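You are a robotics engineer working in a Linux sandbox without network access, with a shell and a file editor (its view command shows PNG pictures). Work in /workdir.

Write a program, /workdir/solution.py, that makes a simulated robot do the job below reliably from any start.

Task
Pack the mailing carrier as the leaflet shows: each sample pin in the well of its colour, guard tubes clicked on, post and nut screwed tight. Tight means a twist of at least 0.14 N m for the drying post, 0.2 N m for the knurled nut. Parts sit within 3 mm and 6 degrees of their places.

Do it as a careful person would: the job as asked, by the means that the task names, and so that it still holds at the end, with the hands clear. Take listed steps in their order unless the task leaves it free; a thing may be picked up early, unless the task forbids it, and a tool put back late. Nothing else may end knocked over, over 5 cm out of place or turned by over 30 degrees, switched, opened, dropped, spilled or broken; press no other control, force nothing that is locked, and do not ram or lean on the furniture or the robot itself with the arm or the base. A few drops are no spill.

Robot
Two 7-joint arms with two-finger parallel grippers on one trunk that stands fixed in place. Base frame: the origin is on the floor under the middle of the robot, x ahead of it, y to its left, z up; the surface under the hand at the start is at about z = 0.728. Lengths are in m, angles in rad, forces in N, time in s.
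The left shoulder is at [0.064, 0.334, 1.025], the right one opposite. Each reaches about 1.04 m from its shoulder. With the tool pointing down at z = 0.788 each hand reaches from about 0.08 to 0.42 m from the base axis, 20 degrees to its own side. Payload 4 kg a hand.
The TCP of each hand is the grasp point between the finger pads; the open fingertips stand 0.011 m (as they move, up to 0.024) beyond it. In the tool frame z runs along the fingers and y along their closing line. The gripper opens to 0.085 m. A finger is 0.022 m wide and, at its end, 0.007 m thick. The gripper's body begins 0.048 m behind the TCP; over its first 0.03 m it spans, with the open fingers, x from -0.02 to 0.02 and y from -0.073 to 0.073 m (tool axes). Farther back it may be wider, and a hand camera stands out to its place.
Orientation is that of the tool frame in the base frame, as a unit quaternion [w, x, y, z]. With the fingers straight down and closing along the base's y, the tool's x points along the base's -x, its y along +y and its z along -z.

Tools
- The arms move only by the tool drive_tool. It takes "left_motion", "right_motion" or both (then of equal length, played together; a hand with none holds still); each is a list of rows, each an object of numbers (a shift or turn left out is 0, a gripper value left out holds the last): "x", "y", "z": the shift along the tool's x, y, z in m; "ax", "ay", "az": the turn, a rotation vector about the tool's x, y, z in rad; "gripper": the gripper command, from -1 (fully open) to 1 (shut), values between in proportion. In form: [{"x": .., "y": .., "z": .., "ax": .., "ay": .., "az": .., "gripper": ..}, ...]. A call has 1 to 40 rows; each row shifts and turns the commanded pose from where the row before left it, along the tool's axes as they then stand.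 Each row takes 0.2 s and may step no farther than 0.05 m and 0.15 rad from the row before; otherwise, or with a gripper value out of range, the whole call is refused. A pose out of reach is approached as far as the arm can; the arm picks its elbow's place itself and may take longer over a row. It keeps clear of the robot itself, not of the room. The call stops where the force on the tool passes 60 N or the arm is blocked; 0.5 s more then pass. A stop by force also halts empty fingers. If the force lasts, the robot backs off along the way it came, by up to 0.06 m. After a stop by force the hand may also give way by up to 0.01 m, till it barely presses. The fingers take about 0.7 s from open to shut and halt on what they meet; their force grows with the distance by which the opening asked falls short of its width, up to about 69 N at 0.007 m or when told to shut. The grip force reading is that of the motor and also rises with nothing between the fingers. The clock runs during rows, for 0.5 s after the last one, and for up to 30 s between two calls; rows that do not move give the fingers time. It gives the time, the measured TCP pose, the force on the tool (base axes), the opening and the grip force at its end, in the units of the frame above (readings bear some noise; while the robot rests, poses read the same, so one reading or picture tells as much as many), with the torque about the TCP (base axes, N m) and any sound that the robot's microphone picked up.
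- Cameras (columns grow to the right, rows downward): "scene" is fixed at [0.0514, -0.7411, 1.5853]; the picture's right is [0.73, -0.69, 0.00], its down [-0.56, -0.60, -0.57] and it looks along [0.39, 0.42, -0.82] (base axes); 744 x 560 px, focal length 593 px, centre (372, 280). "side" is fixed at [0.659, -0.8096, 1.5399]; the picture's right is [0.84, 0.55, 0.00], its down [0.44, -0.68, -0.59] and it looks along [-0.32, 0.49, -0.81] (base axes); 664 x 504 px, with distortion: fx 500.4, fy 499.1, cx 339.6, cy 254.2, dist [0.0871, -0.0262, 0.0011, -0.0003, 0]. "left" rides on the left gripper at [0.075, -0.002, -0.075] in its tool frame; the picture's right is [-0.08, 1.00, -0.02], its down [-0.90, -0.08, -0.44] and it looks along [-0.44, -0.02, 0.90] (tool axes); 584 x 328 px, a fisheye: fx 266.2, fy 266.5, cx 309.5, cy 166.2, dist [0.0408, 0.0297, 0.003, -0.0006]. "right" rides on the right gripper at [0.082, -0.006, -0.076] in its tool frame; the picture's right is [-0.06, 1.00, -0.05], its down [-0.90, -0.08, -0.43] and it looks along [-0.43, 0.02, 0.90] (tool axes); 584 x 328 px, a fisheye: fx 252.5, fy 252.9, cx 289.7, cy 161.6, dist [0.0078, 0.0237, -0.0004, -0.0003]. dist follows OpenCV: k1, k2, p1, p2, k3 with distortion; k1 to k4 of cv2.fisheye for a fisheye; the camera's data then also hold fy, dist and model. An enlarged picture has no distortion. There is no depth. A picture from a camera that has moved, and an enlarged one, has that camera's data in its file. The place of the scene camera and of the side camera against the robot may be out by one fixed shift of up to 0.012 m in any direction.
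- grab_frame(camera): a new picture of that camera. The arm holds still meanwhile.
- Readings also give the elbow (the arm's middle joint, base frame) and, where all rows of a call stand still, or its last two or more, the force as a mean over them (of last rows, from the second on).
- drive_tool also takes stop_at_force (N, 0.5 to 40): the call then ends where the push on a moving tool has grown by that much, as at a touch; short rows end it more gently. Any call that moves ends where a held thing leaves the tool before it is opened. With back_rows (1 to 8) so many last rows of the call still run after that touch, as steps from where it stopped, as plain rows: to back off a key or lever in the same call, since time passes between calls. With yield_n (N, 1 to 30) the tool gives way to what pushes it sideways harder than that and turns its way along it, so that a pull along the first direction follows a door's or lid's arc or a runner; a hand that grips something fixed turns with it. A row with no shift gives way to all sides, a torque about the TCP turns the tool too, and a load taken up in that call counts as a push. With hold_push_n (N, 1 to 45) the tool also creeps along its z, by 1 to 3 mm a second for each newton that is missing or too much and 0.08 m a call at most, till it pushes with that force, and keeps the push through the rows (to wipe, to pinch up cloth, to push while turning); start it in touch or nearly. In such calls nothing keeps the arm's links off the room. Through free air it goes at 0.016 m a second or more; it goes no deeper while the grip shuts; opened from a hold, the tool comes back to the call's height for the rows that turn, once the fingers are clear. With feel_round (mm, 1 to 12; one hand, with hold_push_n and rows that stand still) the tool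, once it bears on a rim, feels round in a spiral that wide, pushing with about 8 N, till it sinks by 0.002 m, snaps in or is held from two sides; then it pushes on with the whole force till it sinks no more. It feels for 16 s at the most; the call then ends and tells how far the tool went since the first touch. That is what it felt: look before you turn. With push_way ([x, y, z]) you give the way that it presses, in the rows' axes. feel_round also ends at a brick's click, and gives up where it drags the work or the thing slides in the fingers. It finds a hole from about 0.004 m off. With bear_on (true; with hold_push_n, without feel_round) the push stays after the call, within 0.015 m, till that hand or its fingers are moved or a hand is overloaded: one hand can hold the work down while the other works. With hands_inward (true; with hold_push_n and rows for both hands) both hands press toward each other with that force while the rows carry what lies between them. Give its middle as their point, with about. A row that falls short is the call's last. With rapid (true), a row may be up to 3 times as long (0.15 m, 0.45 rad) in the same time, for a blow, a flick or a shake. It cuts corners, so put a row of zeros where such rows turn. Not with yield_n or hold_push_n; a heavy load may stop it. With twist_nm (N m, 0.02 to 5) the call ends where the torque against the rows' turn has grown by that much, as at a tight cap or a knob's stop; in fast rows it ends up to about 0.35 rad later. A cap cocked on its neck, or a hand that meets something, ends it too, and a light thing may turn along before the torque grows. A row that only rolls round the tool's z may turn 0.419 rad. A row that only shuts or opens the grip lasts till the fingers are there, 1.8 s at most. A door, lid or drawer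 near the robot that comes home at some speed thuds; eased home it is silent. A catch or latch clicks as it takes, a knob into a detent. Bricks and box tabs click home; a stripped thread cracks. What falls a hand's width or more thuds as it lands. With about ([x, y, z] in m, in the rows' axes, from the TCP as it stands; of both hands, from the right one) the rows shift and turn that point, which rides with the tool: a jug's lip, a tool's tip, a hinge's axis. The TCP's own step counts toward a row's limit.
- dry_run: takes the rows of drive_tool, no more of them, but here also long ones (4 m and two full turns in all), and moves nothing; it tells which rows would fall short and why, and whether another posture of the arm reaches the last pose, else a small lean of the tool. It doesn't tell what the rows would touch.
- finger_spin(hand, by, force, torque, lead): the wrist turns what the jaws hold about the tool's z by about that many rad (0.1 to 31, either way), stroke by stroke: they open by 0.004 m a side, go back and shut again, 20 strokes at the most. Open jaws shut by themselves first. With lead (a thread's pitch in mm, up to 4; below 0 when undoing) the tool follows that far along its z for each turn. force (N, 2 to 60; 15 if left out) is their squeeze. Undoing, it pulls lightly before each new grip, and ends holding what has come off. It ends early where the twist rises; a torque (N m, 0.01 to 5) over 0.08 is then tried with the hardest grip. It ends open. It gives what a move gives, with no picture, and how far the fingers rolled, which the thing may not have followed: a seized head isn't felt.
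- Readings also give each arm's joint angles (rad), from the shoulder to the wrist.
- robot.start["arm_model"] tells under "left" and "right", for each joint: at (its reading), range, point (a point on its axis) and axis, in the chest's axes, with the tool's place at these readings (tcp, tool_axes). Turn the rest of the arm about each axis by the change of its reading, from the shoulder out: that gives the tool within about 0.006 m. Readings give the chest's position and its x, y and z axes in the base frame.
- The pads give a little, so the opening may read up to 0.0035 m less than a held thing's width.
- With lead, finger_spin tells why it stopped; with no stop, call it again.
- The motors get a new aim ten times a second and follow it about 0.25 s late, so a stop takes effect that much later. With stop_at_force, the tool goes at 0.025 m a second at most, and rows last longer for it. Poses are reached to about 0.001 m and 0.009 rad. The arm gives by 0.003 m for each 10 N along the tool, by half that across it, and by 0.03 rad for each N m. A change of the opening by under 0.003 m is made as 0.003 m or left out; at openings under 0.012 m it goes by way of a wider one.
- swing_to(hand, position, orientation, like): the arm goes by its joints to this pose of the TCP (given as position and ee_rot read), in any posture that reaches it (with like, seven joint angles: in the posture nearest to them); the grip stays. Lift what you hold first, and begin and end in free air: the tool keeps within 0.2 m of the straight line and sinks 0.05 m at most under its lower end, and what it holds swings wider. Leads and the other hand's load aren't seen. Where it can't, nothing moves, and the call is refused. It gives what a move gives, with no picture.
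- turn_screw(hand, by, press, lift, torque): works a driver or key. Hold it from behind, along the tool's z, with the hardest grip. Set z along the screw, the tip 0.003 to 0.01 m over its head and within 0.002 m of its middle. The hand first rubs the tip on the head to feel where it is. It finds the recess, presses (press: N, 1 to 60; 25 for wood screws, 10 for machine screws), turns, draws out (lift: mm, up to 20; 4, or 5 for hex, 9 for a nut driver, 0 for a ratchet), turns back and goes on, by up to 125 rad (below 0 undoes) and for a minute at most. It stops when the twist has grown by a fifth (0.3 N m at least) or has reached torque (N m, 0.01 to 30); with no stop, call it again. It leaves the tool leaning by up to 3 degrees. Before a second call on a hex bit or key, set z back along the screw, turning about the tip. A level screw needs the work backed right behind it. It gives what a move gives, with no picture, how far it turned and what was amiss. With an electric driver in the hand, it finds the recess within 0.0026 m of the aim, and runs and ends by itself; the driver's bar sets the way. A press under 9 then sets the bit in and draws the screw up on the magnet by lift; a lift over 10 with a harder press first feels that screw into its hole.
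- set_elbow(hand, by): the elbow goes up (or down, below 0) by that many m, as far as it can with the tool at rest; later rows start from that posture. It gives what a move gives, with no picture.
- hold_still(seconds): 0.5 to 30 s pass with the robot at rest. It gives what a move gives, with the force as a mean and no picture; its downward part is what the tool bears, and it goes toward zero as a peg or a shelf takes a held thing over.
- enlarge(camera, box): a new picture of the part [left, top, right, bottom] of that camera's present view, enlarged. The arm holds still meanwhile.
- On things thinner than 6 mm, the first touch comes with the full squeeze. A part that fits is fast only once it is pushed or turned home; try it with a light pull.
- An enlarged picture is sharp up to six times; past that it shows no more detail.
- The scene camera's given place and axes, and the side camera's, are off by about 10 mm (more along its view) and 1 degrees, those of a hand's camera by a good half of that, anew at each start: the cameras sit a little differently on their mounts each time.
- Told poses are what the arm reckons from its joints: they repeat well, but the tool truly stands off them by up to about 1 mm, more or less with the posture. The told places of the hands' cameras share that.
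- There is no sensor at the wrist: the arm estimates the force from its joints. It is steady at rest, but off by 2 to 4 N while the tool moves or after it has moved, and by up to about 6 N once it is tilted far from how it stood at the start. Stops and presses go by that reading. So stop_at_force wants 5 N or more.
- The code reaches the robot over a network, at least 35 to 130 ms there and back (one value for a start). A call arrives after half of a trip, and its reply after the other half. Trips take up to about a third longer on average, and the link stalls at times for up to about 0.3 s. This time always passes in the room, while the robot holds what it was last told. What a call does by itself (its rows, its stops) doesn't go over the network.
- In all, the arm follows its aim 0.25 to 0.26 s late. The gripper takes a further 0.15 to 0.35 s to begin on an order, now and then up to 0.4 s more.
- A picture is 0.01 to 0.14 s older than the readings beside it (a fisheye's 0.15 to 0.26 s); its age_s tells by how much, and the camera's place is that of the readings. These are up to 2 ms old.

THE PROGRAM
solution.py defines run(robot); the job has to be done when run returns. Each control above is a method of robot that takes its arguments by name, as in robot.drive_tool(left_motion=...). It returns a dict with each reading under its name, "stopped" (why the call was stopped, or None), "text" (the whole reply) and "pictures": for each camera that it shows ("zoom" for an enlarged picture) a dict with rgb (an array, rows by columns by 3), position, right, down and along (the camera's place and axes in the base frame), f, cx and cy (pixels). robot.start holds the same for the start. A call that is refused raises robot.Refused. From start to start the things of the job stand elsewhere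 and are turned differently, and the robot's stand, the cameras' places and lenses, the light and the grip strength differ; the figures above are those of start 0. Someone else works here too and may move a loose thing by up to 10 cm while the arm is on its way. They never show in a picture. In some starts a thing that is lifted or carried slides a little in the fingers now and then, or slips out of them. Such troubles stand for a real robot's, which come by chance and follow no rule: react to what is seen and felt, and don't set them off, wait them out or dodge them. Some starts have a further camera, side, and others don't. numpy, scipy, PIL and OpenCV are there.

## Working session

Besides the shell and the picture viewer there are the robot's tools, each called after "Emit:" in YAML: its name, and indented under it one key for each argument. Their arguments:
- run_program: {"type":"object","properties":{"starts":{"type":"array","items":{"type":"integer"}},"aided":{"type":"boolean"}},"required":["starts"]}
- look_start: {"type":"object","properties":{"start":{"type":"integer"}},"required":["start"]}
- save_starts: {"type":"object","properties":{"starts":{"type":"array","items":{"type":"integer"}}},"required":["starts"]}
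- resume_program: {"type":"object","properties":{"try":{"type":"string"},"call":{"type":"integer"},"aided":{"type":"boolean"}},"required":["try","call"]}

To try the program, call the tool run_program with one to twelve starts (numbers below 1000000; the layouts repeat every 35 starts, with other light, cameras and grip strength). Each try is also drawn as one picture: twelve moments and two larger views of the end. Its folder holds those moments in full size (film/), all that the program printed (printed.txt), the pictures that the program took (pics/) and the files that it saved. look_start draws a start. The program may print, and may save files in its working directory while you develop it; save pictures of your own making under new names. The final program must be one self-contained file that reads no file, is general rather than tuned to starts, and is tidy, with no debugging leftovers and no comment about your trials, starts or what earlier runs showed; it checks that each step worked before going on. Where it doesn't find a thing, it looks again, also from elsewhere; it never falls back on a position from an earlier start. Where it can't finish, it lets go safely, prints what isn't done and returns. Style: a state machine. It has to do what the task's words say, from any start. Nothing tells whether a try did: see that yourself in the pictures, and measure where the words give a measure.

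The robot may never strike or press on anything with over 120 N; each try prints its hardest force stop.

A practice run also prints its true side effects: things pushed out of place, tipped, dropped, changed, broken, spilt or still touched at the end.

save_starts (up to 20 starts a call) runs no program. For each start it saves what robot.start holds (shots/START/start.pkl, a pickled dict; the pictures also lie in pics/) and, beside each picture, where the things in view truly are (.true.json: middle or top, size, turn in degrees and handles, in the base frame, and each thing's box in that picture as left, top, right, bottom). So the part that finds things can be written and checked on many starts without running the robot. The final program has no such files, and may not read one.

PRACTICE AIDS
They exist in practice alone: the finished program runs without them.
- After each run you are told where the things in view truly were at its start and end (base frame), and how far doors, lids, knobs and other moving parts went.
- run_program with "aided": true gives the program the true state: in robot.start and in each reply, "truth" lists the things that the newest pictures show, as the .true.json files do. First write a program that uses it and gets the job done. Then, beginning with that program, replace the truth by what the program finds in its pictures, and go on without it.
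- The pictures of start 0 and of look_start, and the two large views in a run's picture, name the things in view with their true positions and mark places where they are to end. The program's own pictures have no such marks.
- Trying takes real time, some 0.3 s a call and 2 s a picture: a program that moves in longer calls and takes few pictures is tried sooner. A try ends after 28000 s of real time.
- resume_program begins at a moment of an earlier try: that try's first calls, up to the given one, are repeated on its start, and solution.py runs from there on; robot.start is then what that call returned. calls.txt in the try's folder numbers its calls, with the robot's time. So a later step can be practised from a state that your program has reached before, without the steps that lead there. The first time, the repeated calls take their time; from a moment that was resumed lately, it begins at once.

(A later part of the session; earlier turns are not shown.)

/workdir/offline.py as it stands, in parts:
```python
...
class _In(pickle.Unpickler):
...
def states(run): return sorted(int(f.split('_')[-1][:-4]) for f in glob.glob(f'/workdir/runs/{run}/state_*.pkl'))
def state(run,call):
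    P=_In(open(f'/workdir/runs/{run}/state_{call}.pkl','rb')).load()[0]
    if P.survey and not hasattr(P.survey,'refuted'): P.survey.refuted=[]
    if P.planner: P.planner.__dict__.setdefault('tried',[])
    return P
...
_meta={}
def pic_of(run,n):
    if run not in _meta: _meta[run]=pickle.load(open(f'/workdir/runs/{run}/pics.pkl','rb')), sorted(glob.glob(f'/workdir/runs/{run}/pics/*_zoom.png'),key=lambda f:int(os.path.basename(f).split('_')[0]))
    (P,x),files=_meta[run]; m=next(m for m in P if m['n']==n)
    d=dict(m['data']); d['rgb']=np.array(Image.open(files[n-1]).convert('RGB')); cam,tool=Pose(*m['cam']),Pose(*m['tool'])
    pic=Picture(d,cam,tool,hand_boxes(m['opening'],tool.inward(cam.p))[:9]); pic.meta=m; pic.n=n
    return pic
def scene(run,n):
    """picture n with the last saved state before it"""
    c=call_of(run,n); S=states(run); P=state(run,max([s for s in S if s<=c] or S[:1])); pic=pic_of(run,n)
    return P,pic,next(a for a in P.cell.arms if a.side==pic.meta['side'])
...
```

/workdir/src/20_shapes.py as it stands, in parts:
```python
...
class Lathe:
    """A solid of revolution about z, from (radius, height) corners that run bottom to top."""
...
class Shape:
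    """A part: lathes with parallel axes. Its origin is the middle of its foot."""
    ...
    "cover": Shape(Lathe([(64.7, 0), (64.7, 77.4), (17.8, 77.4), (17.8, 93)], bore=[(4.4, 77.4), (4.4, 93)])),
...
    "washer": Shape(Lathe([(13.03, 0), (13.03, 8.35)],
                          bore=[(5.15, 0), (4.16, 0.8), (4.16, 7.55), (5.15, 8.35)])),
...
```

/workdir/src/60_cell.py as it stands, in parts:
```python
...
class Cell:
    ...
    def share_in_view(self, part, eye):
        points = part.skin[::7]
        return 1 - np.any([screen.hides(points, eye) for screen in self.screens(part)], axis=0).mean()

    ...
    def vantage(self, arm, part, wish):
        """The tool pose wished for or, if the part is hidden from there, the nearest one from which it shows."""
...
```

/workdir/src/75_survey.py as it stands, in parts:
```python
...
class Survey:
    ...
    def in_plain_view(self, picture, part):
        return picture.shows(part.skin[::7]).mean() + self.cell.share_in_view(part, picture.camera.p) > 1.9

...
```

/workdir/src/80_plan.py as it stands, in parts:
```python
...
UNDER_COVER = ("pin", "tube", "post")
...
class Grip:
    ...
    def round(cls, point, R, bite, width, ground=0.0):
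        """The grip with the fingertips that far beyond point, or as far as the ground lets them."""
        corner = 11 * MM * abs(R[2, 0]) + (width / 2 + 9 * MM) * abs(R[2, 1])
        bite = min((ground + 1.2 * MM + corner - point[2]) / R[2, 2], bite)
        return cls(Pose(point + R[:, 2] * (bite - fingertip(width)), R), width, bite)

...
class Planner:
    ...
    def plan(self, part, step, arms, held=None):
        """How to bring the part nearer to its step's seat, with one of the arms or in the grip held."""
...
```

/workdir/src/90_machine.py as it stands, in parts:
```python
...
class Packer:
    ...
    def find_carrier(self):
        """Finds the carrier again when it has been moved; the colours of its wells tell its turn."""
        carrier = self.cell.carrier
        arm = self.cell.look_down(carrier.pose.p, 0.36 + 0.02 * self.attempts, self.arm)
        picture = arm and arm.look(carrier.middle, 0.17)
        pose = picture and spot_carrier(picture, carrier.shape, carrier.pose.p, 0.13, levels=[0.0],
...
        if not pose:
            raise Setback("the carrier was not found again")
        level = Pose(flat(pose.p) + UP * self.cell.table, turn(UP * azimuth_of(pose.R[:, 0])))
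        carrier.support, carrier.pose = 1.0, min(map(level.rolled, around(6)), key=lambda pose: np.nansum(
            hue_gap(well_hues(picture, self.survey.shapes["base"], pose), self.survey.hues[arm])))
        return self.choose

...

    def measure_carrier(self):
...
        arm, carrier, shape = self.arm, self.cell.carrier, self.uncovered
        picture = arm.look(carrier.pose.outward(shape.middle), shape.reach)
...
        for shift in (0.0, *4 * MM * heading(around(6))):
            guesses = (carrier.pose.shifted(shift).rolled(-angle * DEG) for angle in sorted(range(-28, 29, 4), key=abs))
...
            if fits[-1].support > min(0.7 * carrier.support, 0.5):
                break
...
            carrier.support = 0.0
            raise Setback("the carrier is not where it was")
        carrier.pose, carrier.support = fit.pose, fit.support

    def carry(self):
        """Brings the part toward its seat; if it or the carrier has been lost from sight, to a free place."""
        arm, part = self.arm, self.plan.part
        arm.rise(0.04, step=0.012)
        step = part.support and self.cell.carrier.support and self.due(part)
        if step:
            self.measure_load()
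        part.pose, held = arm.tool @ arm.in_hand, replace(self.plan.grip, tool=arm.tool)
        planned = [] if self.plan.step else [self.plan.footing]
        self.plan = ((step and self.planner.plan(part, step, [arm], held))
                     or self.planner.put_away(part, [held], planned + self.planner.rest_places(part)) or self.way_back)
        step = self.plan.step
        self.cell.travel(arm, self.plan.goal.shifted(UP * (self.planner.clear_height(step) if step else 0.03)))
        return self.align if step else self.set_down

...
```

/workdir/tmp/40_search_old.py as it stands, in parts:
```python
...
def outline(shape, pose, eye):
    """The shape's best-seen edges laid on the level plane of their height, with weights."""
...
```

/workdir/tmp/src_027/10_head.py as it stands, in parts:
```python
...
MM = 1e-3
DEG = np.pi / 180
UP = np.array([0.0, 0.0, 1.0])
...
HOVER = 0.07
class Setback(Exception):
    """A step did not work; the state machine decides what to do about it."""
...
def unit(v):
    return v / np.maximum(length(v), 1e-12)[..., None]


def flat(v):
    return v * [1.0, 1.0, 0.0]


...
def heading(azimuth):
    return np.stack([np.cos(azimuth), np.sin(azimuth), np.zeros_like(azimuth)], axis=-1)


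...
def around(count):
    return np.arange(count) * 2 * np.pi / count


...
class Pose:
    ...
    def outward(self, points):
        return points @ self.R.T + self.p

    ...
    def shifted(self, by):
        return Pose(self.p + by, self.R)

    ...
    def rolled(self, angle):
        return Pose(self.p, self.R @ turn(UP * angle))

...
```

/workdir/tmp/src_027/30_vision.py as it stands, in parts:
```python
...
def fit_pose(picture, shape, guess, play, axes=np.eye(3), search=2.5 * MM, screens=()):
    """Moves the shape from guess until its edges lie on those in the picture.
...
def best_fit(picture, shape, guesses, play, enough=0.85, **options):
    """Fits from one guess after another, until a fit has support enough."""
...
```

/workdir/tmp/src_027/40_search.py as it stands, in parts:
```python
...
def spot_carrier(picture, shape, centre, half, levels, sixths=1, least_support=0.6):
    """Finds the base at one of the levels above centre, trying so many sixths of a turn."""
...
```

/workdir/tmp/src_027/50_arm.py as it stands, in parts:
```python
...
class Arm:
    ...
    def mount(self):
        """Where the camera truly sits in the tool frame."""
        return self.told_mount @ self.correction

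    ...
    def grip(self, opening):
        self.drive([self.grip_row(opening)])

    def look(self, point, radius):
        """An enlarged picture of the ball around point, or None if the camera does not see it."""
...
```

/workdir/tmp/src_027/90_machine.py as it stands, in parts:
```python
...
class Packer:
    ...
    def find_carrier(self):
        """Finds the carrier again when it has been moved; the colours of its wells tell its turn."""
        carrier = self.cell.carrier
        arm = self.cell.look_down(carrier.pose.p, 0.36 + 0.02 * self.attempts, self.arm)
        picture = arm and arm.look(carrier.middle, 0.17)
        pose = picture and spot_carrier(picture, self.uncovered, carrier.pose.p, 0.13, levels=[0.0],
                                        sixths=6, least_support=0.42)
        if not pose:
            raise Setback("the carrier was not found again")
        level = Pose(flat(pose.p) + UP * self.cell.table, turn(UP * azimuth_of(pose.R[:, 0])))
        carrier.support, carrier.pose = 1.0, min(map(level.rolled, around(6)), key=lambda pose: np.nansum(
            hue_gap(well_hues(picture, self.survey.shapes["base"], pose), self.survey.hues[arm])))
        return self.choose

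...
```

```bash
cd /workdir && python3 - <<'E'
def sub(p,a,b):
    s=open(p).read(); assert s.count(a)==1,(p,a,s.count(a)); open(p,'w').write(s.replace(a,b))
sub('src/20_shapes.py','''    "washer": Shape(''','''    "knob": Shape(Lathe([(17.8, 77.4), (17.8, 93)])),
    "washer": Shape(''')
m='src/90_machine.py'; s=open(m).read()
old=s[s.index('    def measure_carrier(self):'):s.index('    def carry(self):')]
sub(m,old,'''    def measure_carrier(self):
        """Measures the base and what stands on it, through the cover too; failing that, the cover's outline."""
        arm, carrier, shape = self.arm, self.cell.carrier, self.uncovered
        picture = arm.look(carrier.pose.outward(shape.middle), shape.reach)
        screens = [replace(load, shape=self.survey.shapes["knob"]) if load.kind == "cover" else load
                   for load in [arm.load] if load]
        fits, play = [], [5 * MM, 5 * MM, 2 * MM, 1e-5, 1e-5, 0.1]
        for shift in (0.0, *4 * MM * heading(around(6))):
            guesses = (carrier.pose.shifted(shift).rolled(-angle * DEG) for angle in sorted(range(-28, 29, 4), key=abs))
            fits.append(best_fit(picture, shape, guesses, play, carrier.support - 0.06, screens=screens))
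            if fits[-1].support > min(0.7 * carrier.support, 0.5):
                break
        fit, least = max(fits, key=lambda fit: fit.support), 0.4 if self.plan.part.kind in UNDER_COVER else 0.25
        if fit.support < least and carrier.shape is not shape:
            fit, least = fit_pose(picture, carrier.shape, carrier.pose, play, search=4 * MM, screens=screens), 0.32
        if fit.support < least:
            carrier.support = 0.0
            raise Setback("the carrier is not where it was")
        carrier.pose, carrier.support = fit.pose, fit.support

''')
sub(m,'''spot_carrier(picture, self.uncovered, carrier.pose.p, 0.13, levels=[0.0],
                                        sixths=6, least_support=0.42)''','''spot_carrier(picture, carrier.shape, carrier.pose.p, 0.13, levels=[0.0],
                                        sixths=6, least_support=max(0.44 - 0.02 * self.attempts, 0.32))''')
E
./build.sh dev && rm -rf tmp/src_029 && cp -r src tmp/src_029
```

```text
-rw-r--r-- 1 agent agent 119172 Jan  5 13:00 solution.py
```

```bash
cd /workdir && cat > tmp/smoke.py <<'E'
exec(open('/workdir/offline.py').read())
run='027_start123'; pic_of(run,1); (PP,x),_=_meta[run]
moved=total=0
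for r in ('027_start123','027_start125','026_start110'):
    for c in states(r):
        P,name=_In(open(f'/workdir/runs/{r}/state_{c}.pkl','rb')).load()
        if name=='approach':
            wish=P.plan.grip.tool.shifted(UP*HOVER); v=P.cell.vantage(P.arm,P.plan.part,wish); total+=1
            if v is not wish: moved+=1; print(r,c,P.plan.part.kind,'share',round(P.cell.share_in_view(P.plan.part,wish.outward(P.arm.mount.p)),2),'->',np.round(v.p-wish.p,3))
print('vantage differs',moved,'of',total)
done=set()
for n in [m['n'] for m in PP if 'measure_carrier' in m['by']]:
    P,pic,arm=scene(run,n); k=P.plan.part.kind
    if k in done or not arm.load: continue
    done.add(k); arm.look=lambda *a:pic; arm.load.pose=pic.tool@arm.in_hand; b=P.cell.carrier.pose.p
    P.measure_carrier(); print(k,n,round(P.cell.carrier.support,2),np.round((P.cell.carrier.pose.p-b)/MM,1),P.survey.in_plain_view(pic,P.cell.parts[0]))
n=[m['n'] for m in PP if 'measure_carrier' in m['by']][-1]; P,pic,arm=scene(run,n); c=P.cell.carrier
t=time.time(); pose=spot_carrier(pic,c.shape,c.pose.p,0.05,levels=[0.0],sixths=6,least_support=0.42); print('covered carrier',pose and np.round((pose.p-x['base'][0])/MM,1),round(time.time()-t),'s')
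E
timeout 500 python3 tmp/smoke.py
```

```text
vantage differs 0 of 77
pin 137 0.84 [-0.  -0.  -0.1] False
tube 221 0.79 [-0.2  0.2 -0.5] False
post 325 0.76 [-0.2  0.1 -0.1] FalseTraceback (most recent call last):
  File "/workdir/tmp/smoke.py", line 16, in <module>
    P.measure_carrier(); print(k,n,round(P.cell.carrier.support,2),np.round((P.cell.carrier.pose.p-b)/MM,1),P.survey.in_plain_view(pic,P.cell.parts[0]))
    ~~~~~~~~~~~~~~~~~^^
  File "/workdir/src/90_machine.py", line 236, in measure_carrier
    screens = [replace(load, shape=self.survey.shapes["knob"]) if load.kind == "cover" else load
                                   ~~~~~~~~~~~~~~~~~~^^^^^^^^
KeyError: 'knob'
```

```bash
cd /workdir && sed -i "s/^    if P.planner: P.planner.__dict__.setdefault('tried',\[\])/&; P.survey.shapes.setdefault('knob',SHAPES['knob'].scaled(P.planner.mm\/MM))/" offline.py && sed -i "s/for r in ('027_start123','027_start125','026_start110'):/for r in ():/" tmp/smoke.py && cat >> tmp/smoke.py <<'E'
P=state('027_start125',states('027_start125')[0]); cell=P.cell; part=P.plan.part; wish=P.plan.grip.tool.shifted(UP*HOVER)
cover=next(p for p in cell.parts if p.kind=='cover'); eye=wish.outward(P.arm.mount.p)
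cover.pose=Pose(flat(part.middle)+0.085*unit(flat(eye-part.middle))+UP*(cell.table+0.06),np.eye(3))
v=cell.vantage(P.arm,part,wish); print('hidden part: share',cell.share_in_view(part,eye),'->',cell.share_in_view(part,v.outward(P.arm.mount.p)))
E
timeout 500 python3 tmp/smoke.py
```

```text
vantage differs 0 of 0
pin 137 0.84 [-0.  -0.  -0.1] False
tube 221 0.79 [-0.2  0.2 -0.5] False
post 325 0.76 [-0.2  0.1 -0.1] False
cover 365 0.68 [-0.3 -0.4  0.4] False
washer 377 0.65 [0.2 0.1 0.3] False
nut 389 0.63 [-0.  -0.2 -0. ] True
covered carrier [ 0.9 -0.2  0.2] 5 s
hidden part: share 0.0 -> 1.0
```

Emit:
run_program:
  starts: [24,28,30,34,59,61,62,65,66,67,68,69]

```text
start 24: the program ran to its end; ended at 1957 s after 1181 calls; force stops 0; side effects: none; picture: runs/030_start24/film.png
truly, at the start (base frame, m): carrier base middle [0.522, -0.254, 0.745], turned -4.0 degrees; red sample pin middle [0.379, -0.259, 0.751], turned 118.0 degrees; yellow sample pin middle [0.47, -0.003, 0.751], turned 127.0 degrees; green sample pin middle [0.642, -0.191, 0.751], turned 103.0 degrees; blue sample pin middle [0.421, -0.309, 0.751], turned 60.0 degrees; orange sample pin middle [0.346, -0.147, 0.751], turned 177.0 degrees; purple sample pin middle [0.387, -0.025, 0.751], turned -47.0 degrees; carrier cover middle [0.618, -0.445, 0.776], turned 3.0 degrees; sealing washer middle [0.593, 0.015, 0.732], turned -149.0 degrees; guard tube middle [0.438, -0.603, 0.75], turned -50.0 degrees; guard tube middle [0.36, -0.462, 0.739], turned -82.0 degrees; guard tube middle [0.536, -0.618, 0.739], turned -178.0 degrees; guard tube middle [0.538, -0.452, 0.739], turned 8.0 degrees; guard tube middle [0.557, -0.549, 0.739], turned 162.0 degrees; guard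 tube middle [0.451, -0.457, 0.75], turned -12.0 degrees; drying post middle [0.633, -0.091, 0.8], turned -133.0 degrees
truly, at the end (base frame, m): carrier base middle [0.522, -0.254, 0.745], turned -5.0 degrees; red sample pin middle [0.496, -0.293, 0.773], turned 118.0 degrees; yellow sample pin middle [0.543, -0.297, 0.773], turned 67.0 degrees; green sample pin middle [0.57, -0.258, 0.773], turned 123.0 degrees; blue sample pin middle [0.55, -0.215, 0.773], turned 80.0 degrees; orange sample pin middle [0.503, -0.211, 0.773], turned 137.0 degrees; purple sample pin middle [0.476, -0.25, 0.773], turned 72.0 degrees; carrier cover middle [0.523, -0.254, 0.792], turned 22.0 degrees; sealing washer middle [0.523, -0.254, 0.845], turned 151.0 degrees; guard tube middle [0.543, -0.297, 0.788], turned -16.0 degrees; guard tube middle [0.55, -0.215, 0.788], turned -123.0 degrees; guard tube middle [0.503, -0.211, 0.788], turned -98.0 degrees; guard tube middle [0.476, -0.25, 0.788], turned -122.0 degrees; guard tube middle [0.57, -0.258, 0.788], turned -139.0 degrees; guard tube middle [0.496, -0.293, 0.788], turned 107.0 degrees; drying post middle [0.522, -0.254, 0.805], turned -51.0 degrees
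the carrier is packed
sim 1956.7 calls 1181 real 3892 {'drive_tool': 1860, 'set_elbow': 28, 'hold_still': 322, 'enlarge': 407} cpu 492

start 28: the program ran to its end; ended at 2116 s after 1264 calls; force stops 0; side effects: none; picture: runs/030_start28/film.png
truly, at the start (base frame, m): carrier base middle [0.619, -0.045, 0.756], turned -83.0 degrees; red sample pin middle [0.464, -0.102, 0.763], turned 32.0 degrees; yellow sample pin middle [0.663, 0.134, 0.763], turned 174.0 degrees; green sample pin middle [0.382, 0.176, 0.763], turned 130.0 degrees; blue sample pin middle [0.353, 0.035, 0.763], turned -174.0 degrees; orange sample pin middle [0.518, 0.208, 0.763], turned 161.0 degrees; purple sample pin middle [0.358, 0.102, 0.763], turned -73.0 degrees; carrier cover middle [0.587, -0.306, 0.788], turned -93.0 degrees; sealing washer middle [0.553, -0.173, 0.744], turned 105.0 degrees; guard tube middle [0.63, -0.179, 0.751], turned -129.0 degrees; guard tube middle [0.386, -0.184, 0.761], turned 123.0 degrees; guard tube middle [0.576, -0.204, 0.751], turned -134.0 degrees; guard tube middle [0.43, 0.0, 0.751], turned 114.0 degrees; guard tube middle [0.394, -0.071, 0.751], turned 174.0 degrees; guard tube middle [0.482, -0.163, 0.751], turned 44.0 degrees; drying post middle [0.615, 0.123, 0.812], turned 169.0 degrees
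truly, at the end (base frame, m): carrier base middle [0.631, -0.046, 0.756], turned -141.0 degrees; red sample pin middle [0.624, 0.001, 0.784], turned -6.0 degrees; yellow sample pin middle [0.587, -0.029, 0.784], turned -23.0 degrees; green sample pin middle [0.595, -0.075, 0.784], turned -48.0 degrees; blue sample pin middle [0.639, -0.092, 0.784], turned 169.0 degrees; orange sample pin middle [0.675, -0.062, 0.784], turned 143.0 degrees; purple sample pin middle [0.668, -0.016, 0.784], turned -130.0 degrees; carrier cover middle [0.631, -0.045, 0.804], turned -111.0 degrees; sealing washer middle [0.632, -0.045, 0.856], turned 10.0 degrees; guard tube middle [0.587, -0.029, 0.799], turned 81.0 degrees; guard tube middle [0.595, -0.075, 0.799], turned -45.0 degrees; guard tube middle [0.624, 0.001, 0.799], turned -26.0 degrees; guard tube middle [0.639, -0.092, 0.799], turned 137.0 degrees; guard tube middle [0.675, -0.062, 0.799], turned 82.0 degrees; guard tube middle [0.668, -0.016, 0.799], turned 107.0 degrees; drying post middle [0.631, -0.046, 0.817], turned -162.0 degrees
the carrier is packed
sim 2116.4 calls 1264 real 4365 {'drive_tool': 2173, 'hold_still': 392, 'enlarge': 478, 'set_elbow': 17} cpu 543

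start 30: the program ran to its end; ended at 2324 s after 1447 calls; force stops 0; side effects: none; picture: runs/030_start30/film.png
truly, at the start (base frame, m): carrier base middle [0.615, 0.122, 0.742], turned -49.0 degrees; red sample pin middle [0.479, 0.388, 0.748], turned -150.0 degrees; yellow sample pin middle [0.44, 0.048, 0.748], turned 12.0 degrees; green sample pin middle [0.411, 0.337, 0.748], turned -83.0 degrees; blue sample pin middle [0.622, 0.284, 0.748], turned 37.0 degrees; orange sample pin middle [0.571, 0.355, 0.748], turned 177.0 degrees; purple sample pin middle [0.684, 0.022, 0.748], turned -14.0 degrees; carrier cover middle [0.893, -0.061, 0.772], turned -132.0 degrees; sealing washer middle [0.344, 0.218, 0.73], turned 137.0 degrees; guard tube middle [0.379, 0.08, 0.737], turned 48.0 degrees; guard tube middle [0.776, 0.175, 0.737], turned -18.0 degrees; guard tube middle [0.604, -0.078, 0.746], turned -49.0 degrees; guard tube middle [0.535, 0.022, 0.737], turned 56.0 degrees; guard tube middle [0.818, 0.045, 0.737], turned 152.0 degrees; guard tube middle [0.506, -0.074, 0.737], turned 33.0 degrees; drying post middle [0.507, 0.262, 0.794], turned -129.0 degrees
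truly, at the end (base frame, m): carrier base middle [0.638, 0.139, 0.742], turned -76.0 degrees; red sample pin middle [0.595, 0.151, 0.768], turned 83.0 degrees; yellow sample pin middle [0.606, 0.108, 0.768], turned 85.0 degrees; green sample pin middle [0.649, 0.096, 0.768], turned -70.0 degrees; blue sample pin middle [0.68, 0.127, 0.768], turned -10.0 degrees; orange sample pin middle [0.669, 0.17, 0.768], turned 130.0 degrees; purple sample pin middle [0.626, 0.182, 0.768], turned -21.0 degrees; carrier cover middle [0.638, 0.138, 0.787], turned -68.0 degrees; sealing washer middle [0.638, 0.138, 0.837], turned 79.0 degrees; guard tube middle [0.626, 0.182, 0.782], turned 161.0 degrees; guard tube middle [0.595, 0.151, 0.782], turned -137.0 degrees; guard tube middle [0.68, 0.127, 0.782], turned 165.0 degrees; guard tube middle [0.669, 0.17, 0.782], turned 109.0 degrees; guard tube middle [0.649, 0.096, 0.782], turned -173.0 degrees; guard tube middle [0.606, 0.108, 0.782], turned 165.0 degrees; drying post middle [0.638, 0.139, 0.799], turned 20.0 degrees
carry: [558] stopped in row 13 (left hand): the held thing left the tool; the commanded pose is now the measured one
carry: [1143] stopped in row 7 (left hand): the held thing left the tool; the commanded pose is now the measured one
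the carrier is packed
sim 2323.8 calls 1447 real 4607 {'drive_tool': 2319, 'hold_still': 419, 'enlarge': 575, 'set_elbow': 22} cpu 547

start 34: the program ran to its end; ended at 1507 s after 750 calls; force stops 0; side effects: none; picture: runs/030_start34/film.png
truly, at the start (base frame, m): carrier base middle [0.709, -0.008, 0.738], turned -81.0 degrees; red sample pin middle [0.383, -0.002, 0.744], turned 46.0 degrees; yellow sample pin middle [0.42, 0.141, 0.744], turned 112.0 degrees; green sample pin middle [0.345, 0.065, 0.744], turned -157.0 degrees; blue sample pin middle [0.6, -0.085, 0.744], turned 85.0 degrees; orange sample pin middle [0.528, -0.215, 0.744], turned 154.0 degrees; purple sample pin middle [0.479, -0.041, 0.744], turned -136.0 degrees; carrier cover middle [0.857, -0.182, 0.769], turned -56.0 degrees; sealing washer middle [0.551, -0.09, 0.726], turned -124.0 degrees; guard tube middle [0.697, -0.251, 0.742], turned -95.0 degrees; guard tube middle [0.618, -0.193, 0.742], turned 111.0 degrees; guard tube middle [0.783, -0.282, 0.738], turned 65.0 degrees; guard tube middle [0.706, -0.178, 0.738], turned 57.0 degrees; guard tube middle [0.498, -0.106, 0.733], turned 3.0 degrees; guard tube middle [0.675, -0.392, 0.733], turned -122.0 degrees; drying post middle [0.602, 0.193, 0.791], turned 134.0 degrees
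truly, at the end (base frame, m): carrier base middle [0.717, -0.005, 0.738], turned -82.0 degrees; red sample pin middle [0.675, 0.012, 0.765], turned 65.0 degrees; yellow sample pin middle [0.681, -0.033, 0.765], turned 151.0 degrees; green sample pin middle [0.723, -0.05, 0.765], turned 102.0 degrees; blue sample pin middle [0.758, -0.022, 0.765], turned 84.0 degrees; orange sample pin middle [0.752, 0.023, 0.765], turned -168.0 degrees; purple sample pin middle [0.71, 0.04, 0.765], turned -176.0 degrees; carrier cover middle [0.857, -0.182, 0.769], turned -56.0 degrees; sealing washer middle [0.551, -0.09, 0.726], turned -124.0 degrees; guard tube middle [0.723, -0.05, 0.779], turned -126.0 degrees; guard tube middle [0.752, 0.023, 0.779], turned -90.0 degrees; guard tube middle [0.783, -0.282, 0.738], turned 65.0 degrees; guard tube middle [0.48, -0.047, 0.733], turned -42.0 degrees; guard tube middle [0.758, -0.022, 0.779], turned -178.0 degrees; guard tube middle [0.71, 0.04, 0.779], turned -104.0 degrees; drying post middle [0.602, 0.193, 0.791], turned 134.0 degrees
carry: [699] a pose is out of the arm's reach
carry: [703] a pose is out of the arm's reach
carry: [707] a pose is out of the arm's reach
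carry: [710] a pose is out of the arm's reach
carry: [713] a pose is out of the arm's reach
carry: [716] a pose is out of the arm's reach
carry: [719] a pose is out of the arm's reach
carry: [722] a pose is out of the arm's reach
carry: [725] a pose is out of the arm's reach
carry: [728] a pose is out of the arm's reach
carry: [731] a pose is out of the arm's reach
carry: [734] a pose is out of the arm's reach
carry: [737] a pose is out of the arm's reach
carry: [740] a pose is out of the arm's reach
not done: tube, tube, post, cover, washer, nut
sim 1507.0 calls 750 real 3088 {'drive_tool': 933, 'hold_still': 178, 'enlarge': 380, 'set_elbow': 15} cpu 647

start 59: the program ran to its end; ended at 1911 s after 1203 calls; force stops 0; side effects: none; picture: runs/030_start59/film.png
truly, at the start (base frame, m): carrier base middle [0.522, -0.254, 0.745], turned -4.0 degrees; red sample pin middle [0.379, -0.259, 0.751], turned 118.0 degrees; yellow sample pin middle [0.47, -0.003, 0.751], turned 127.0 degrees; green sample pin middle [0.642, -0.191, 0.751], turned 103.0 degrees; blue sample pin middle [0.421, -0.309, 0.751], turned 60.0 degrees; orange sample pin middle [0.346, -0.147, 0.751], turned 177.0 degrees; purple sample pin middle [0.387, -0.025, 0.751], turned -47.0 degrees; carrier cover middle [0.618, -0.445, 0.776], turned 3.0 degrees; sealing washer middle [0.593, 0.015, 0.732], turned -149.0 degrees; guard tube middle [0.438, -0.603, 0.75], turned -51.0 degrees; guard tube middle [0.36, -0.462, 0.739], turned -83.0 degrees; guard tube middle [0.536, -0.619, 0.739], turned -178.0 degrees; guard tube middle [0.539, -0.455, 0.739], turned 9.0 degrees; guard tube middle [0.557, -0.55, 0.739], turned 162.0 degrees; guard tube middle [0.451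, -0.457, 0.75], turned -13.0 degrees; drying post middle [0.633, -0.091, 0.8], turned -133.0 degrees
truly, at the end (base frame, m): carrier base middle [0.524, -0.254, 0.745], turned -4.0 degrees; red sample pin middle [0.498, -0.293, 0.773], turned 98.0 degrees; yellow sample pin middle [0.545, -0.297, 0.773], turned 68.0 degrees; green sample pin middle [0.572, -0.258, 0.773], turned 123.0 degrees; blue sample pin middle [0.551, -0.215, 0.773], turned 81.0 degrees; orange sample pin middle [0.504, -0.212, 0.773], turned 138.0 degrees; purple sample pin middle [0.477, -0.251, 0.773], turned 73.0 degrees; carrier cover middle [0.525, -0.254, 0.792], turned 23.0 degrees; sealing washer middle [0.524, -0.254, 0.845], turned 151.0 degrees; guard tube middle [0.545, -0.297, 0.788], turned -16.0 degrees; guard tube middle [0.551, -0.215, 0.788], turned -123.0 degrees; guard tube middle [0.504, -0.212, 0.788], turned 83.0 degrees; guard tube middle [0.477, -0.251, 0.788], turned -123.0 degrees; guard tube middle [0.572, -0.258, 0.788], turned 162.0 degrees; guard tube middle [0.498, -0.293, 0.788], turned 109.0 degrees; drying post middle [0.524, -0.254, 0.806], turned -50.0 degrees
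the carrier is packed
sim 1911.2 calls 1203 real 3803 {'drive_tool': 1888, 'set_elbow': 20, 'hold_still': 337, 'enlarge': 407} cpu 411

start 61: the program ran to its end; ended at 1850 s after 1123 calls; force stops 0; side effects: none; picture: runs/030_start61/film.png
truly, at the start (base frame, m): carrier base middle [0.644, 0.057, 0.754], turned -39.0 degrees; red sample pin middle [0.737, 0.132, 0.761], turned 89.0 degrees; yellow sample pin middle [0.323, 0.144, 0.761], turned 163.0 degrees; green sample pin middle [0.514, 0.002, 0.761], turned -165.0 degrees; blue sample pin middle [0.499, 0.068, 0.761], turned 61.0 degrees; orange sample pin middle [0.415, 0.274, 0.761], turned 88.0 degrees; purple sample pin middle [0.377, 0.074, 0.761], turned -73.0 degrees; carrier cover middle [0.778, -0.049, 0.786], turned -126.0 degrees; sealing washer middle [0.465, -0.051, 0.742], turned 161.0 degrees; guard tube middle [0.618, -0.05, 0.749], turned 59.0 degrees; guard tube middle [0.563, -0.047, 0.749], turned -147.0 degrees; guard tube middle [0.749, -0.234, 0.759], turned 86.0 degrees; guard tube middle [0.64, -0.265, 0.749], turned 168.0 degrees; guard tube middle [0.671, -0.191, 0.759], turned 21.0 degrees; guard tube middle [0.596, -0.179, 0.759], turned 71.0 degrees; drying post middle [0.579, 0.239, 0.81], turned -93.0 degrees
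truly, at the end (base frame, m): carrier base middle [0.645, 0.057, 0.754], turned -40.0 degrees; red sample pin middle [0.601, 0.041, 0.782], turned 48.0 degrees; yellow sample pin middle [0.637, 0.01, 0.782], turned 103.0 degrees; green sample pin middle [0.681, 0.026, 0.782], turned -146.0 degrees; blue sample pin middle [0.69, 0.072, 0.782], turned 1.0 degrees; orange sample pin middle [0.654, 0.103, 0.782], turned 127.0 degrees; purple sample pin middle [0.61, 0.087, 0.782], turned -134.0 degrees; carrier cover middle [0.646, 0.057, 0.802], turned -127.0 degrees; sealing washer middle [0.646, 0.056, 0.855], turned -179.0 degrees; guard tube middle [0.61, 0.087, 0.797], turned 115.0 degrees; guard tube middle [0.69, 0.072, 0.797], turned 151.0 degrees; guard tube middle [0.654, 0.103, 0.797], turned -84.0 degrees; guard tube middle [0.637, 0.01, 0.797], turned -91.0 degrees; guard tube middle [0.601, 0.041, 0.797], turned -44.0 degrees; guard tube middle [0.681, 0.026, 0.797], turned 92.0 degrees; drying post middle [0.645, 0.057, 0.815], turned 50.0 degrees
the carrier is packed
sim 1849.7 calls 1123 real 3527 {'drive_tool': 1796, 'hold_still': 326, 'enlarge': 403, 'set_elbow': 15} cpu 341

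start 62: the program ran to its end; ended at 2065 s after 1219 calls; force stops 0; side effects: none; picture: runs/030_start62/film.png
truly, at the start (base frame, m): carrier base middle [0.554, 0.013, 0.744], turned 88.0 degrees; red sample pin middle [0.427, -0.034, 0.751], turned 62.0 degrees; yellow sample pin middle [0.628, 0.285, 0.751], turned -171.0 degrees; green sample pin middle [0.377, 0.107, 0.751], turned -166.0 degrees; blue sample pin middle [0.385, 0.156, 0.751], turned 59.0 degrees; orange sample pin middle [0.669, 0.108, 0.751], turned 161.0 degrees; purple sample pin middle [0.496, 0.29, 0.751], turned 100.0 degrees; carrier cover middle [0.65, -0.219, 0.776], turned -150.0 degrees; sealing washer middle [0.681, -0.039, 0.732], turned 166.0 degrees; guard tube middle [0.532, -0.284, 0.749], turned -43.0 degrees; guard tube middle [0.423, -0.289, 0.739], turned 106.0 degrees; guard tube middle [0.503, -0.22, 0.749], turned -77.0 degrees; guard tube middle [0.42, 0.038, 0.739], turned -107.0 degrees; guard tube middle [0.448, -0.117, 0.749], turned 25.0 degrees; guard tube middle [0.668, 0.008, 0.739], turned -29.0 degrees; drying post middle [0.673, 0.198, 0.799], turned -102.0 degrees
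truly, at the end (base frame, m): carrier base middle [0.562, 0.02, 0.744], turned 64.0 degrees; red sample pin middle [0.588, -0.018, 0.772], turned -2.0 degrees; yellow sample pin middle [0.608, 0.024, 0.772], turned -174.0 degrees; green sample pin middle [0.582, 0.062, 0.772], turned 90.0 degrees; blue sample pin middle [0.536, 0.058, 0.772], turned -84.0 degrees; orange sample pin middle [0.516, 0.017, 0.772], turned 176.0 degrees; purple sample pin middle [0.542, -0.022, 0.772], turned 96.0 degrees; carrier cover middle [0.563, 0.02, 0.791], turned -138.0 degrees; sealing washer middle [0.562, 0.02, 0.843], turned 175.0 degrees; guard tube middle [0.516, 0.017, 0.786], turned -45.0 degrees; guard tube middle [0.582, 0.062, 0.786], turned 131.0 degrees; guard tube middle [0.536, 0.058, 0.786], turned -137.0 degrees; guard tube middle [0.608, 0.024, 0.786], turned 148.0 degrees; guard tube middle [0.588, -0.018, 0.786], turned -89.0 degrees; guard tube middle [0.542, -0.022, 0.786], turned 167.0 degrees; drying post middle [0.562, 0.02, 0.804], turned 61.0 degrees
take: [457] the tube has shifted
the carrier is packed
sim 2064.7 calls 1219 real 4178 {'drive_tool': 2150, 'hold_still': 378, 'enlarge': 418, 'set_elbow': 27} cpu 454

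start 65: the program ran to its end; ended at 2101 s after 1302 calls; force stops 0; side effects: none; picture: runs/030_start65/film.png
truly, at the start (base frame, m): carrier base middle [0.615, 0.122, 0.742], turned -49.0 degrees; red sample pin middle [0.479, 0.388, 0.748], turned -150.0 degrees; yellow sample pin middle [0.44, 0.048, 0.748], turned 12.0 degrees; green sample pin middle [0.411, 0.337, 0.748], turned -83.0 degrees; blue sample pin middle [0.622, 0.284, 0.748], turned 37.0 degrees; orange sample pin middle [0.571, 0.355, 0.748], turned 177.0 degrees; purple sample pin middle [0.684, 0.022, 0.748], turned -14.0 degrees; carrier cover middle [0.893, -0.061, 0.772], turned -132.0 degrees; sealing washer middle [0.344, 0.218, 0.73], turned 137.0 degrees; guard tube middle [0.379, 0.08, 0.737], turned 48.0 degrees; guard tube middle [0.776, 0.175, 0.737], turned -18.0 degrees; guard tube middle [0.604, -0.078, 0.746], turned -49.0 degrees; guard tube middle [0.535, 0.022, 0.737], turned 56.0 degrees; guard tube middle [0.818, 0.045, 0.737], turned 152.0 degrees; guard tube middle [0.506, -0.074, 0.737], turned 33.0 degrees; drying post middle [0.507, 0.262, 0.794], turned -129.0 degrees
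truly, at the end (base frame, m): carrier base middle [0.629, 0.136, 0.742], turned -68.0 degrees; red sample pin middle [0.585, 0.142, 0.768], turned 28.0 degrees; yellow sample pin middle [0.602, 0.101, 0.768], turned -8.0 degrees; green sample pin middle [0.646, 0.095, 0.768], turned -61.0 degrees; blue sample pin middle [0.674, 0.13, 0.768], turned -3.0 degrees; orange sample pin middle [0.657, 0.171, 0.768], turned -123.0 degrees; purple sample pin middle [0.613, 0.177, 0.768], turned -34.0 degrees; carrier cover middle [0.63, 0.136, 0.787], turned -64.0 degrees; sealing washer middle [0.63, 0.136, 0.837], turned 143.0 degrees; guard tube middle [0.602, 0.101, 0.782], turned -144.0 degrees; guard tube middle [0.585, 0.142, 0.782], turned 61.0 degrees; guard tube middle [0.674, 0.13, 0.782], turned -148.0 degrees; guard tube middle [0.613, 0.177, 0.782], turned 161.0 degrees; guard tube middle [0.646, 0.095, 0.782], turned -27.0 degrees; guard tube middle [0.657, 0.171, 0.782], turned -126.0 degrees; drying post middle [0.629, 0.136, 0.799], turned 28.0 degrees
carry: [313] stopped in row 4 (left hand): the held thing left the tool; the commanded pose is now the measured one
carry: [1033] stopped in row 4 (right hand): the held thing left the tool; the commanded pose is now the measured one
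carry: [1051] stopped in row 4 (right hand): the held thing left the tool; the commanded pose is now the measured one
the carrier is packed
sim 2101.2 calls 1302 real 4097 {'drive_tool': 2138, 'set_elbow': 13, 'hold_still': 363, 'enlarge': 449} cpu 441

start 66: the program ran to its end; ended at 2100 s after 1235 calls; force stops 0; side effects: none; picture: runs/030_start66/film.png
truly, at the start (base frame, m): carrier base middle [0.438, -0.093, 0.741], turned -76.0 degrees; red sample pin middle [0.577, -0.052, 0.747], turned -29.0 degrees; yellow sample pin middle [0.62, 0.092, 0.747], turned 46.0 degrees; green sample pin middle [0.448, 0.197, 0.747], turned 15.0 degrees; blue sample pin middle [0.272, 0.137, 0.747], turned -45.0 degrees; orange sample pin middle [0.597, 0.016, 0.747], turned 81.0 degrees; purple sample pin middle [0.34, -0.108, 0.747], turned 77.0 degrees; carrier cover middle [0.511, -0.291, 0.772], turned -88.0 degrees; sealing washer middle [0.32, -0.026, 0.729], turned -86.0 degrees; guard tube middle [0.262, -0.208, 0.736], turned -9.0 degrees; guard tube middle [0.33, -0.161, 0.736], turned 91.0 degrees; guard tube middle [0.38, -0.265, 0.746], turned -150.0 degrees; guard tube middle [0.338, -0.054, 0.736], turned -53.0 degrees; guard tube middle [0.509, -0.397, 0.736], turned -134.0 degrees; guard tube middle [0.356, -0.395, 0.746], turned -123.0 degrees; drying post middle [0.541, 0.127, 0.795], turned -179.0 degrees
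truly, at the end (base frame, m): carrier base middle [0.449, -0.088, 0.741], turned -91.0 degrees; red sample pin middle [0.41, -0.065, 0.768], turned -83.0 degrees; yellow sample pin middle [0.409, -0.11, 0.768], turned -48.0 degrees; green sample pin middle [0.448, -0.135, 0.768], turned -79.0 degrees; blue sample pin middle [0.488, -0.112, 0.768], turned 20.0 degrees; orange sample pin middle [0.489, -0.066, 0.768], turned -33.0 degrees; purple sample pin middle [0.45, -0.042, 0.768], turned 43.0 degrees; carrier cover middle [0.449, -0.088, 0.787], turned -80.0 degrees; sealing washer middle [0.449, -0.089, 0.839], turned -179.0 degrees; guard tube middle [0.45, -0.042, 0.783], turned 56.0 degrees; guard tube middle [0.488, -0.112, 0.783], turned -161.0 degrees; guard tube middle [0.489, -0.066, 0.783], turned -99.0 degrees; guard tube middle [0.448, -0.135, 0.783], turned 70.0 degrees; guard tube middle [0.41, -0.065, 0.783], turned -44.0 degrees; guard tube middle [0.409, -0.11, 0.783], turned -117.0 degrees; drying post middle [0.449, -0.088, 0.801], turned 57.0 degrees
the carrier is packed
sim 2099.6 calls 1235 real 4062 {'drive_tool': 2150, 'hold_still': 383, 'enlarge': 464, 'set_elbow': 15} cpu 393

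start 67: the program ran to its end; ended at 1055 s after 488 calls; force stops 1, the hardest at 60 N; side effects: none; picture: runs/030_start67/film.png
truly, at the start (base frame, m): carrier base middle [0.444, -0.326, 0.749], turned -95.0 degrees; red sample pin middle [0.603, -0.144, 0.755], turned 116.0 degrees; yellow sample pin middle [0.259, -0.37, 0.755], turned -25.0 degrees; green sample pin middle [0.352, -0.238, 0.755], turned 24.0 degrees; blue sample pin middle [0.57, -0.429, 0.755], turned -85.0 degrees; orange sample pin middle [0.273, -0.161, 0.755], turned -27.0 degrees; purple sample pin middle [0.344, -0.029, 0.755], turned -140.0 degrees; carrier cover middle [0.502, -0.523, 0.78], turned -79.0 degrees; sealing washer middle [0.602, -0.203, 0.737], turned -104.0 degrees; guard tube middle [0.578, -0.343, 0.744], turned 134.0 degrees; guard tube middle [0.461, -0.627, 0.744], turned 38.0 degrees; guard tube middle [0.306, -0.317, 0.744], turned 82.0 degrees; guard tube middle [0.354, -0.659, 0.744], turned 58.0 degrees; guard tube middle [0.296, -0.507, 0.754], turned 60.0 degrees; guard tube middle [0.388, -0.595, 0.744], turned 87.0 degrees; drying post middle [0.502, -0.156, 0.804], turned -91.0 degrees
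truly, at the end (base frame, m): carrier base middle [0.444, -0.326, 0.749], turned -95.0 degrees; red sample pin middle [0.407, -0.299, 0.777], turned 136.0 degrees; yellow sample pin middle [0.403, -0.346, 0.777], turned -5.0 degrees; green sample pin middle [0.441, -0.372, 0.777], turned -76.0 degrees; blue sample pin middle [0.482, -0.352, 0.777], turned -105.0 degrees; orange sample pin middle [0.486, -0.307, 0.777], turned 33.0 degrees; purple sample pin middle [0.449, -0.28, 0.777], turned 161.0 degrees; carrier cover middle [0.502, -0.523, 0.78], turned -79.0 degrees; sealing washer middle [0.602, -0.203, 0.737], turned -104.0 degrees; guard tube middle [0.578, -0.343, 0.744], turned 134.0 degrees; guard tube middle [0.461, -0.627, 0.744], turned 38.0 degrees; guard tube middle [0.486, -0.307, 0.791], turned 141.0 degrees; guard tube middle [0.354, -0.659, 0.744], turned 58.0 degrees; guard tube middle [0.296, -0.507, 0.754], turned 60.0 degrees; guard tube middle [0.388, -0.595, 0.744], turned 87.0 degrees; drying post middle [0.502, -0.156, 0.804], turned -91.0 degrees
ed in row 3 (left hand): the arm was blocked (hand on the other arm); the commanded pose is now the measured one
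inspect: [473] stopped in row 3 (left hand): the arm was blocked (hand on the other arm); the commanded pose is now the measured one
inspect: [474] stopped in row 3 (left hand): the arm was blocked (hand on the other arm); the commanded pose is now the measured one
inspect: [479] stopped in row 6 (right hand): the arm was blocked (hand on the other arm); the commanded pose is now the measured one
inspect: [480] stopped in row 6 (right hand): the force on the tool passed its limit at 60 N (the readings are from after the stop) (hand on the other arm); the commanded pose is now the measured one
inspect: [481] stopped in row 1 (left hand): the force on the tool changed by as much as was asked (hand on the other arm); the commanded pose now lies on the row's line, as far along as the tool got
inspect: [482] stopped in row 1 (left hand): the force on the tool changed by as much as was asked (hand on the other arm); the commanded pose now lies on the row's line, as far along as the tool got
inspect: [483] stopped in row 1 (left hand): the force on the tool changed by as much as was asked (hand on the other arm); the commanded pose now lies on the row's line, as far along as the tool got
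inspect: [484] stopped in row 1 (left hand): the force on the tool changed by as much as was asked (hand on the other arm); the commanded pose now lies on the row's line, as far along as the tool got
finish: [485] stopped in row 1 (left hand): the force on the tool changed by as much as was asked (hand on the other arm); the commanded pose now lies on the row's line, as far along as the tool got
finish: [486] stopped in row 1 (left hand): the force on the tool changed by as much as was asked (hand on the other arm); the commanded pose now lies on the row's line, as far along as the tool got
finish: [487] stopped in row 1 (left hand): the force on the tool changed by as much as was asked (hand on the other arm); the commanded pose now lies on the row's line, as far along as the tool got
finish: [488] stopped in row 1 (left hand): the force on the tool changed by as much as was asked (hand on the other arm); the commanded pose now lies on the row's line, as far along as the tool got
not done: tube, tube, tube, tube, tube, post, cover, washer, nut
sim 1055.1 calls 488 real 2337 {'drive_tool': 659, 'set_elbow': 20, 'hold_still': 105, 'enlarge': 183, 'swing_to': 4} cpu 477

start 68: the program ran to its end; ended at 1779 s after 1184 calls; force stops 0; side effects: none; picture: runs/030_start68/film.png
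truly, at the start (base frame, m): carrier base middle [0.585, -0.081, 0.753], turned -37.0 degrees; red sample pin middle [0.637, 0.079, 0.76], turned -179.0 degrees; yellow sample pin middle [0.555, 0.012, 0.76], turned -42.0 degrees; green sample pin middle [0.504, -0.023, 0.76], turned 29.0 degrees; blue sample pin middle [0.505, -0.214, 0.76], turned 58.0 degrees; orange sample pin middle [0.313, -0.035, 0.76], turned 4.0 degrees; purple sample pin middle [0.521, -0.161, 0.76], turned 26.0 degrees; carrier cover middle [0.786, -0.184, 0.784], turned -37.0 degrees; sealing washer middle [0.374, -0.146, 0.741], turned 144.0 degrees; guard tube middle [0.638, -0.46, 0.748], turned -140.0 degrees; guard tube middle [0.732, -0.405, 0.753], turned -97.0 degrees; guard tube middle [0.651, -0.173, 0.748], turned -148.0 degrees; guard tube middle [0.735, -0.328, 0.757], turned 140.0 degrees; guard tube middle [0.592, -0.394, 0.748], turned 50.0 degrees; guard tube middle [0.373, -0.103, 0.748], turned 93.0 degrees; drying post middle [0.511, 0.115, 0.806], turned 104.0 degrees
truly, at the end (base frame, m): carrier base middle [0.594, -0.074, 0.753], turned -52.0 degrees; red sample pin middle [0.549, -0.08, 0.78], turned 146.0 degrees; yellow sample pin middle [0.577, -0.116, 0.78], turned -119.0 degrees; green sample pin middle [0.621, -0.109, 0.78], turned 72.0 degrees; blue sample pin middle [0.638, -0.068, 0.78], turned 42.0 degrees; orange sample pin middle [0.61, -0.032, 0.78], turned -71.0 degrees; purple sample pin middle [0.566, -0.039, 0.78], turned -9.0 degrees; carrier cover middle [0.594, -0.074, 0.799], turned -21.0 degrees; sealing washer middle [0.594, -0.074, 0.849], turned 139.0 degrees; guard tube middle [0.549, -0.08, 0.794], turned -57.0 degrees;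 guard tube middle [0.566, -0.039, 0.794], turned 52.0 degrees; guard tube middle [0.638, -0.068, 0.794], turned -65.0 degrees; guard tube middle [0.61, -0.032, 0.794], turned -175.0 degrees; guard tube middle [0.577, -0.116, 0.794], turned -130.0 degrees; guard tube middle [0.621, -0.109, 0.794], turned -83.0 degrees; drying post middle [0.594, -0.074, 0.811], turned -67.0 degrees
the carrier is packed
sim 1778.8 calls 1184 real 3619 {'drive_tool': 2018, 'set_elbow': 20, 'hold_still': 384, 'enlarge': 413} cpu 271

start 69: the program ran to its end; ended at 2428 s after 1350 calls; force stops 0; side effects: none; picture: runs/030_start69/film.png
truly, at the start (base frame, m): carrier base middle [0.709, -0.008, 0.738], turned -81.0 degrees; red sample pin middle [0.383, -0.002, 0.744], turned 46.0 degrees; yellow sample pin middle [0.42, 0.141, 0.744], turned 112.0 degrees; green sample pin middle [0.345, 0.065, 0.744], turned -157.0 degrees; blue sample pin middle [0.6, -0.085, 0.744], turned 85.0 degrees; orange sample pin middle [0.528, -0.215, 0.744], turned 154.0 degrees; purple sample pin middle [0.479, -0.041, 0.744], turned -136.0 degrees; carrier cover middle [0.857, -0.182, 0.769], turned -56.0 degrees; sealing washer middle [0.551, -0.09, 0.726], turned -124.0 degrees; guard tube middle [0.716, -0.243, 0.742], turned -94.0 degrees; guard tube middle [0.617, -0.194, 0.742], turned -139.0 degrees; guard tube middle [0.794, -0.248, 0.733], turned -107.0 degrees; guard tube middle [0.705, -0.124, 0.733], turned -99.0 degrees; guard tube middle [0.498, -0.106, 0.733], turned 3.0 degrees; guard tube middle [0.672, -0.388, 0.733], turned -122.0 degrees; drying post middle [0.602, 0.193, 0.791], turned 134.0 degrees
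truly, at the end (base frame, m): carrier base middle [0.711, -0.008, 0.738], turned -82.0 degrees; red sample pin middle [0.67, 0.01, 0.765], turned -15.0 degrees; yellow sample pin middle [0.675, -0.035, 0.765], turned 131.0 degrees; green sample pin middle [0.717, -0.052, 0.765], turned 102.0 degrees; blue sample pin middle [0.753, -0.025, 0.765], turned 64.0 degrees; orange sample pin middle [0.747, 0.019, 0.765], turned -167.0 degrees; purple sample pin middle [0.705, 0.037, 0.765], turned -177.0 degrees; carrier cover middle [0.711, -0.008, 0.784], turned -37.0 degrees; sealing washer middle [0.711, -0.008, 0.835], turned 175.0 degrees; guard tube middle [0.705, 0.037, 0.779], turned -165.0 degrees; guard tube middle [0.747, 0.019, 0.779], turned -59.0 degrees; guard tube middle [0.67, 0.01, 0.779], turned 10.0 degrees; guard tube middle [0.717, -0.052, 0.779], turned -98.0 degrees; guard tube middle [0.753, -0.025, 0.779], turned -177.0 degrees; guard tube middle [0.675, -0.035, 0.779], turned -143.0 degrees; drying post middle [0.711, -0.008, 0.796], turned 45.0 degrees
approach: [428] the tube is not where it was
the carrier is packed
sim 2427.5 calls 1350 real 4710 {'drive_tool': 2294, 'set_elbow': 20, 'hold_still': 359, 'enlarge': 447} cpu 678
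```

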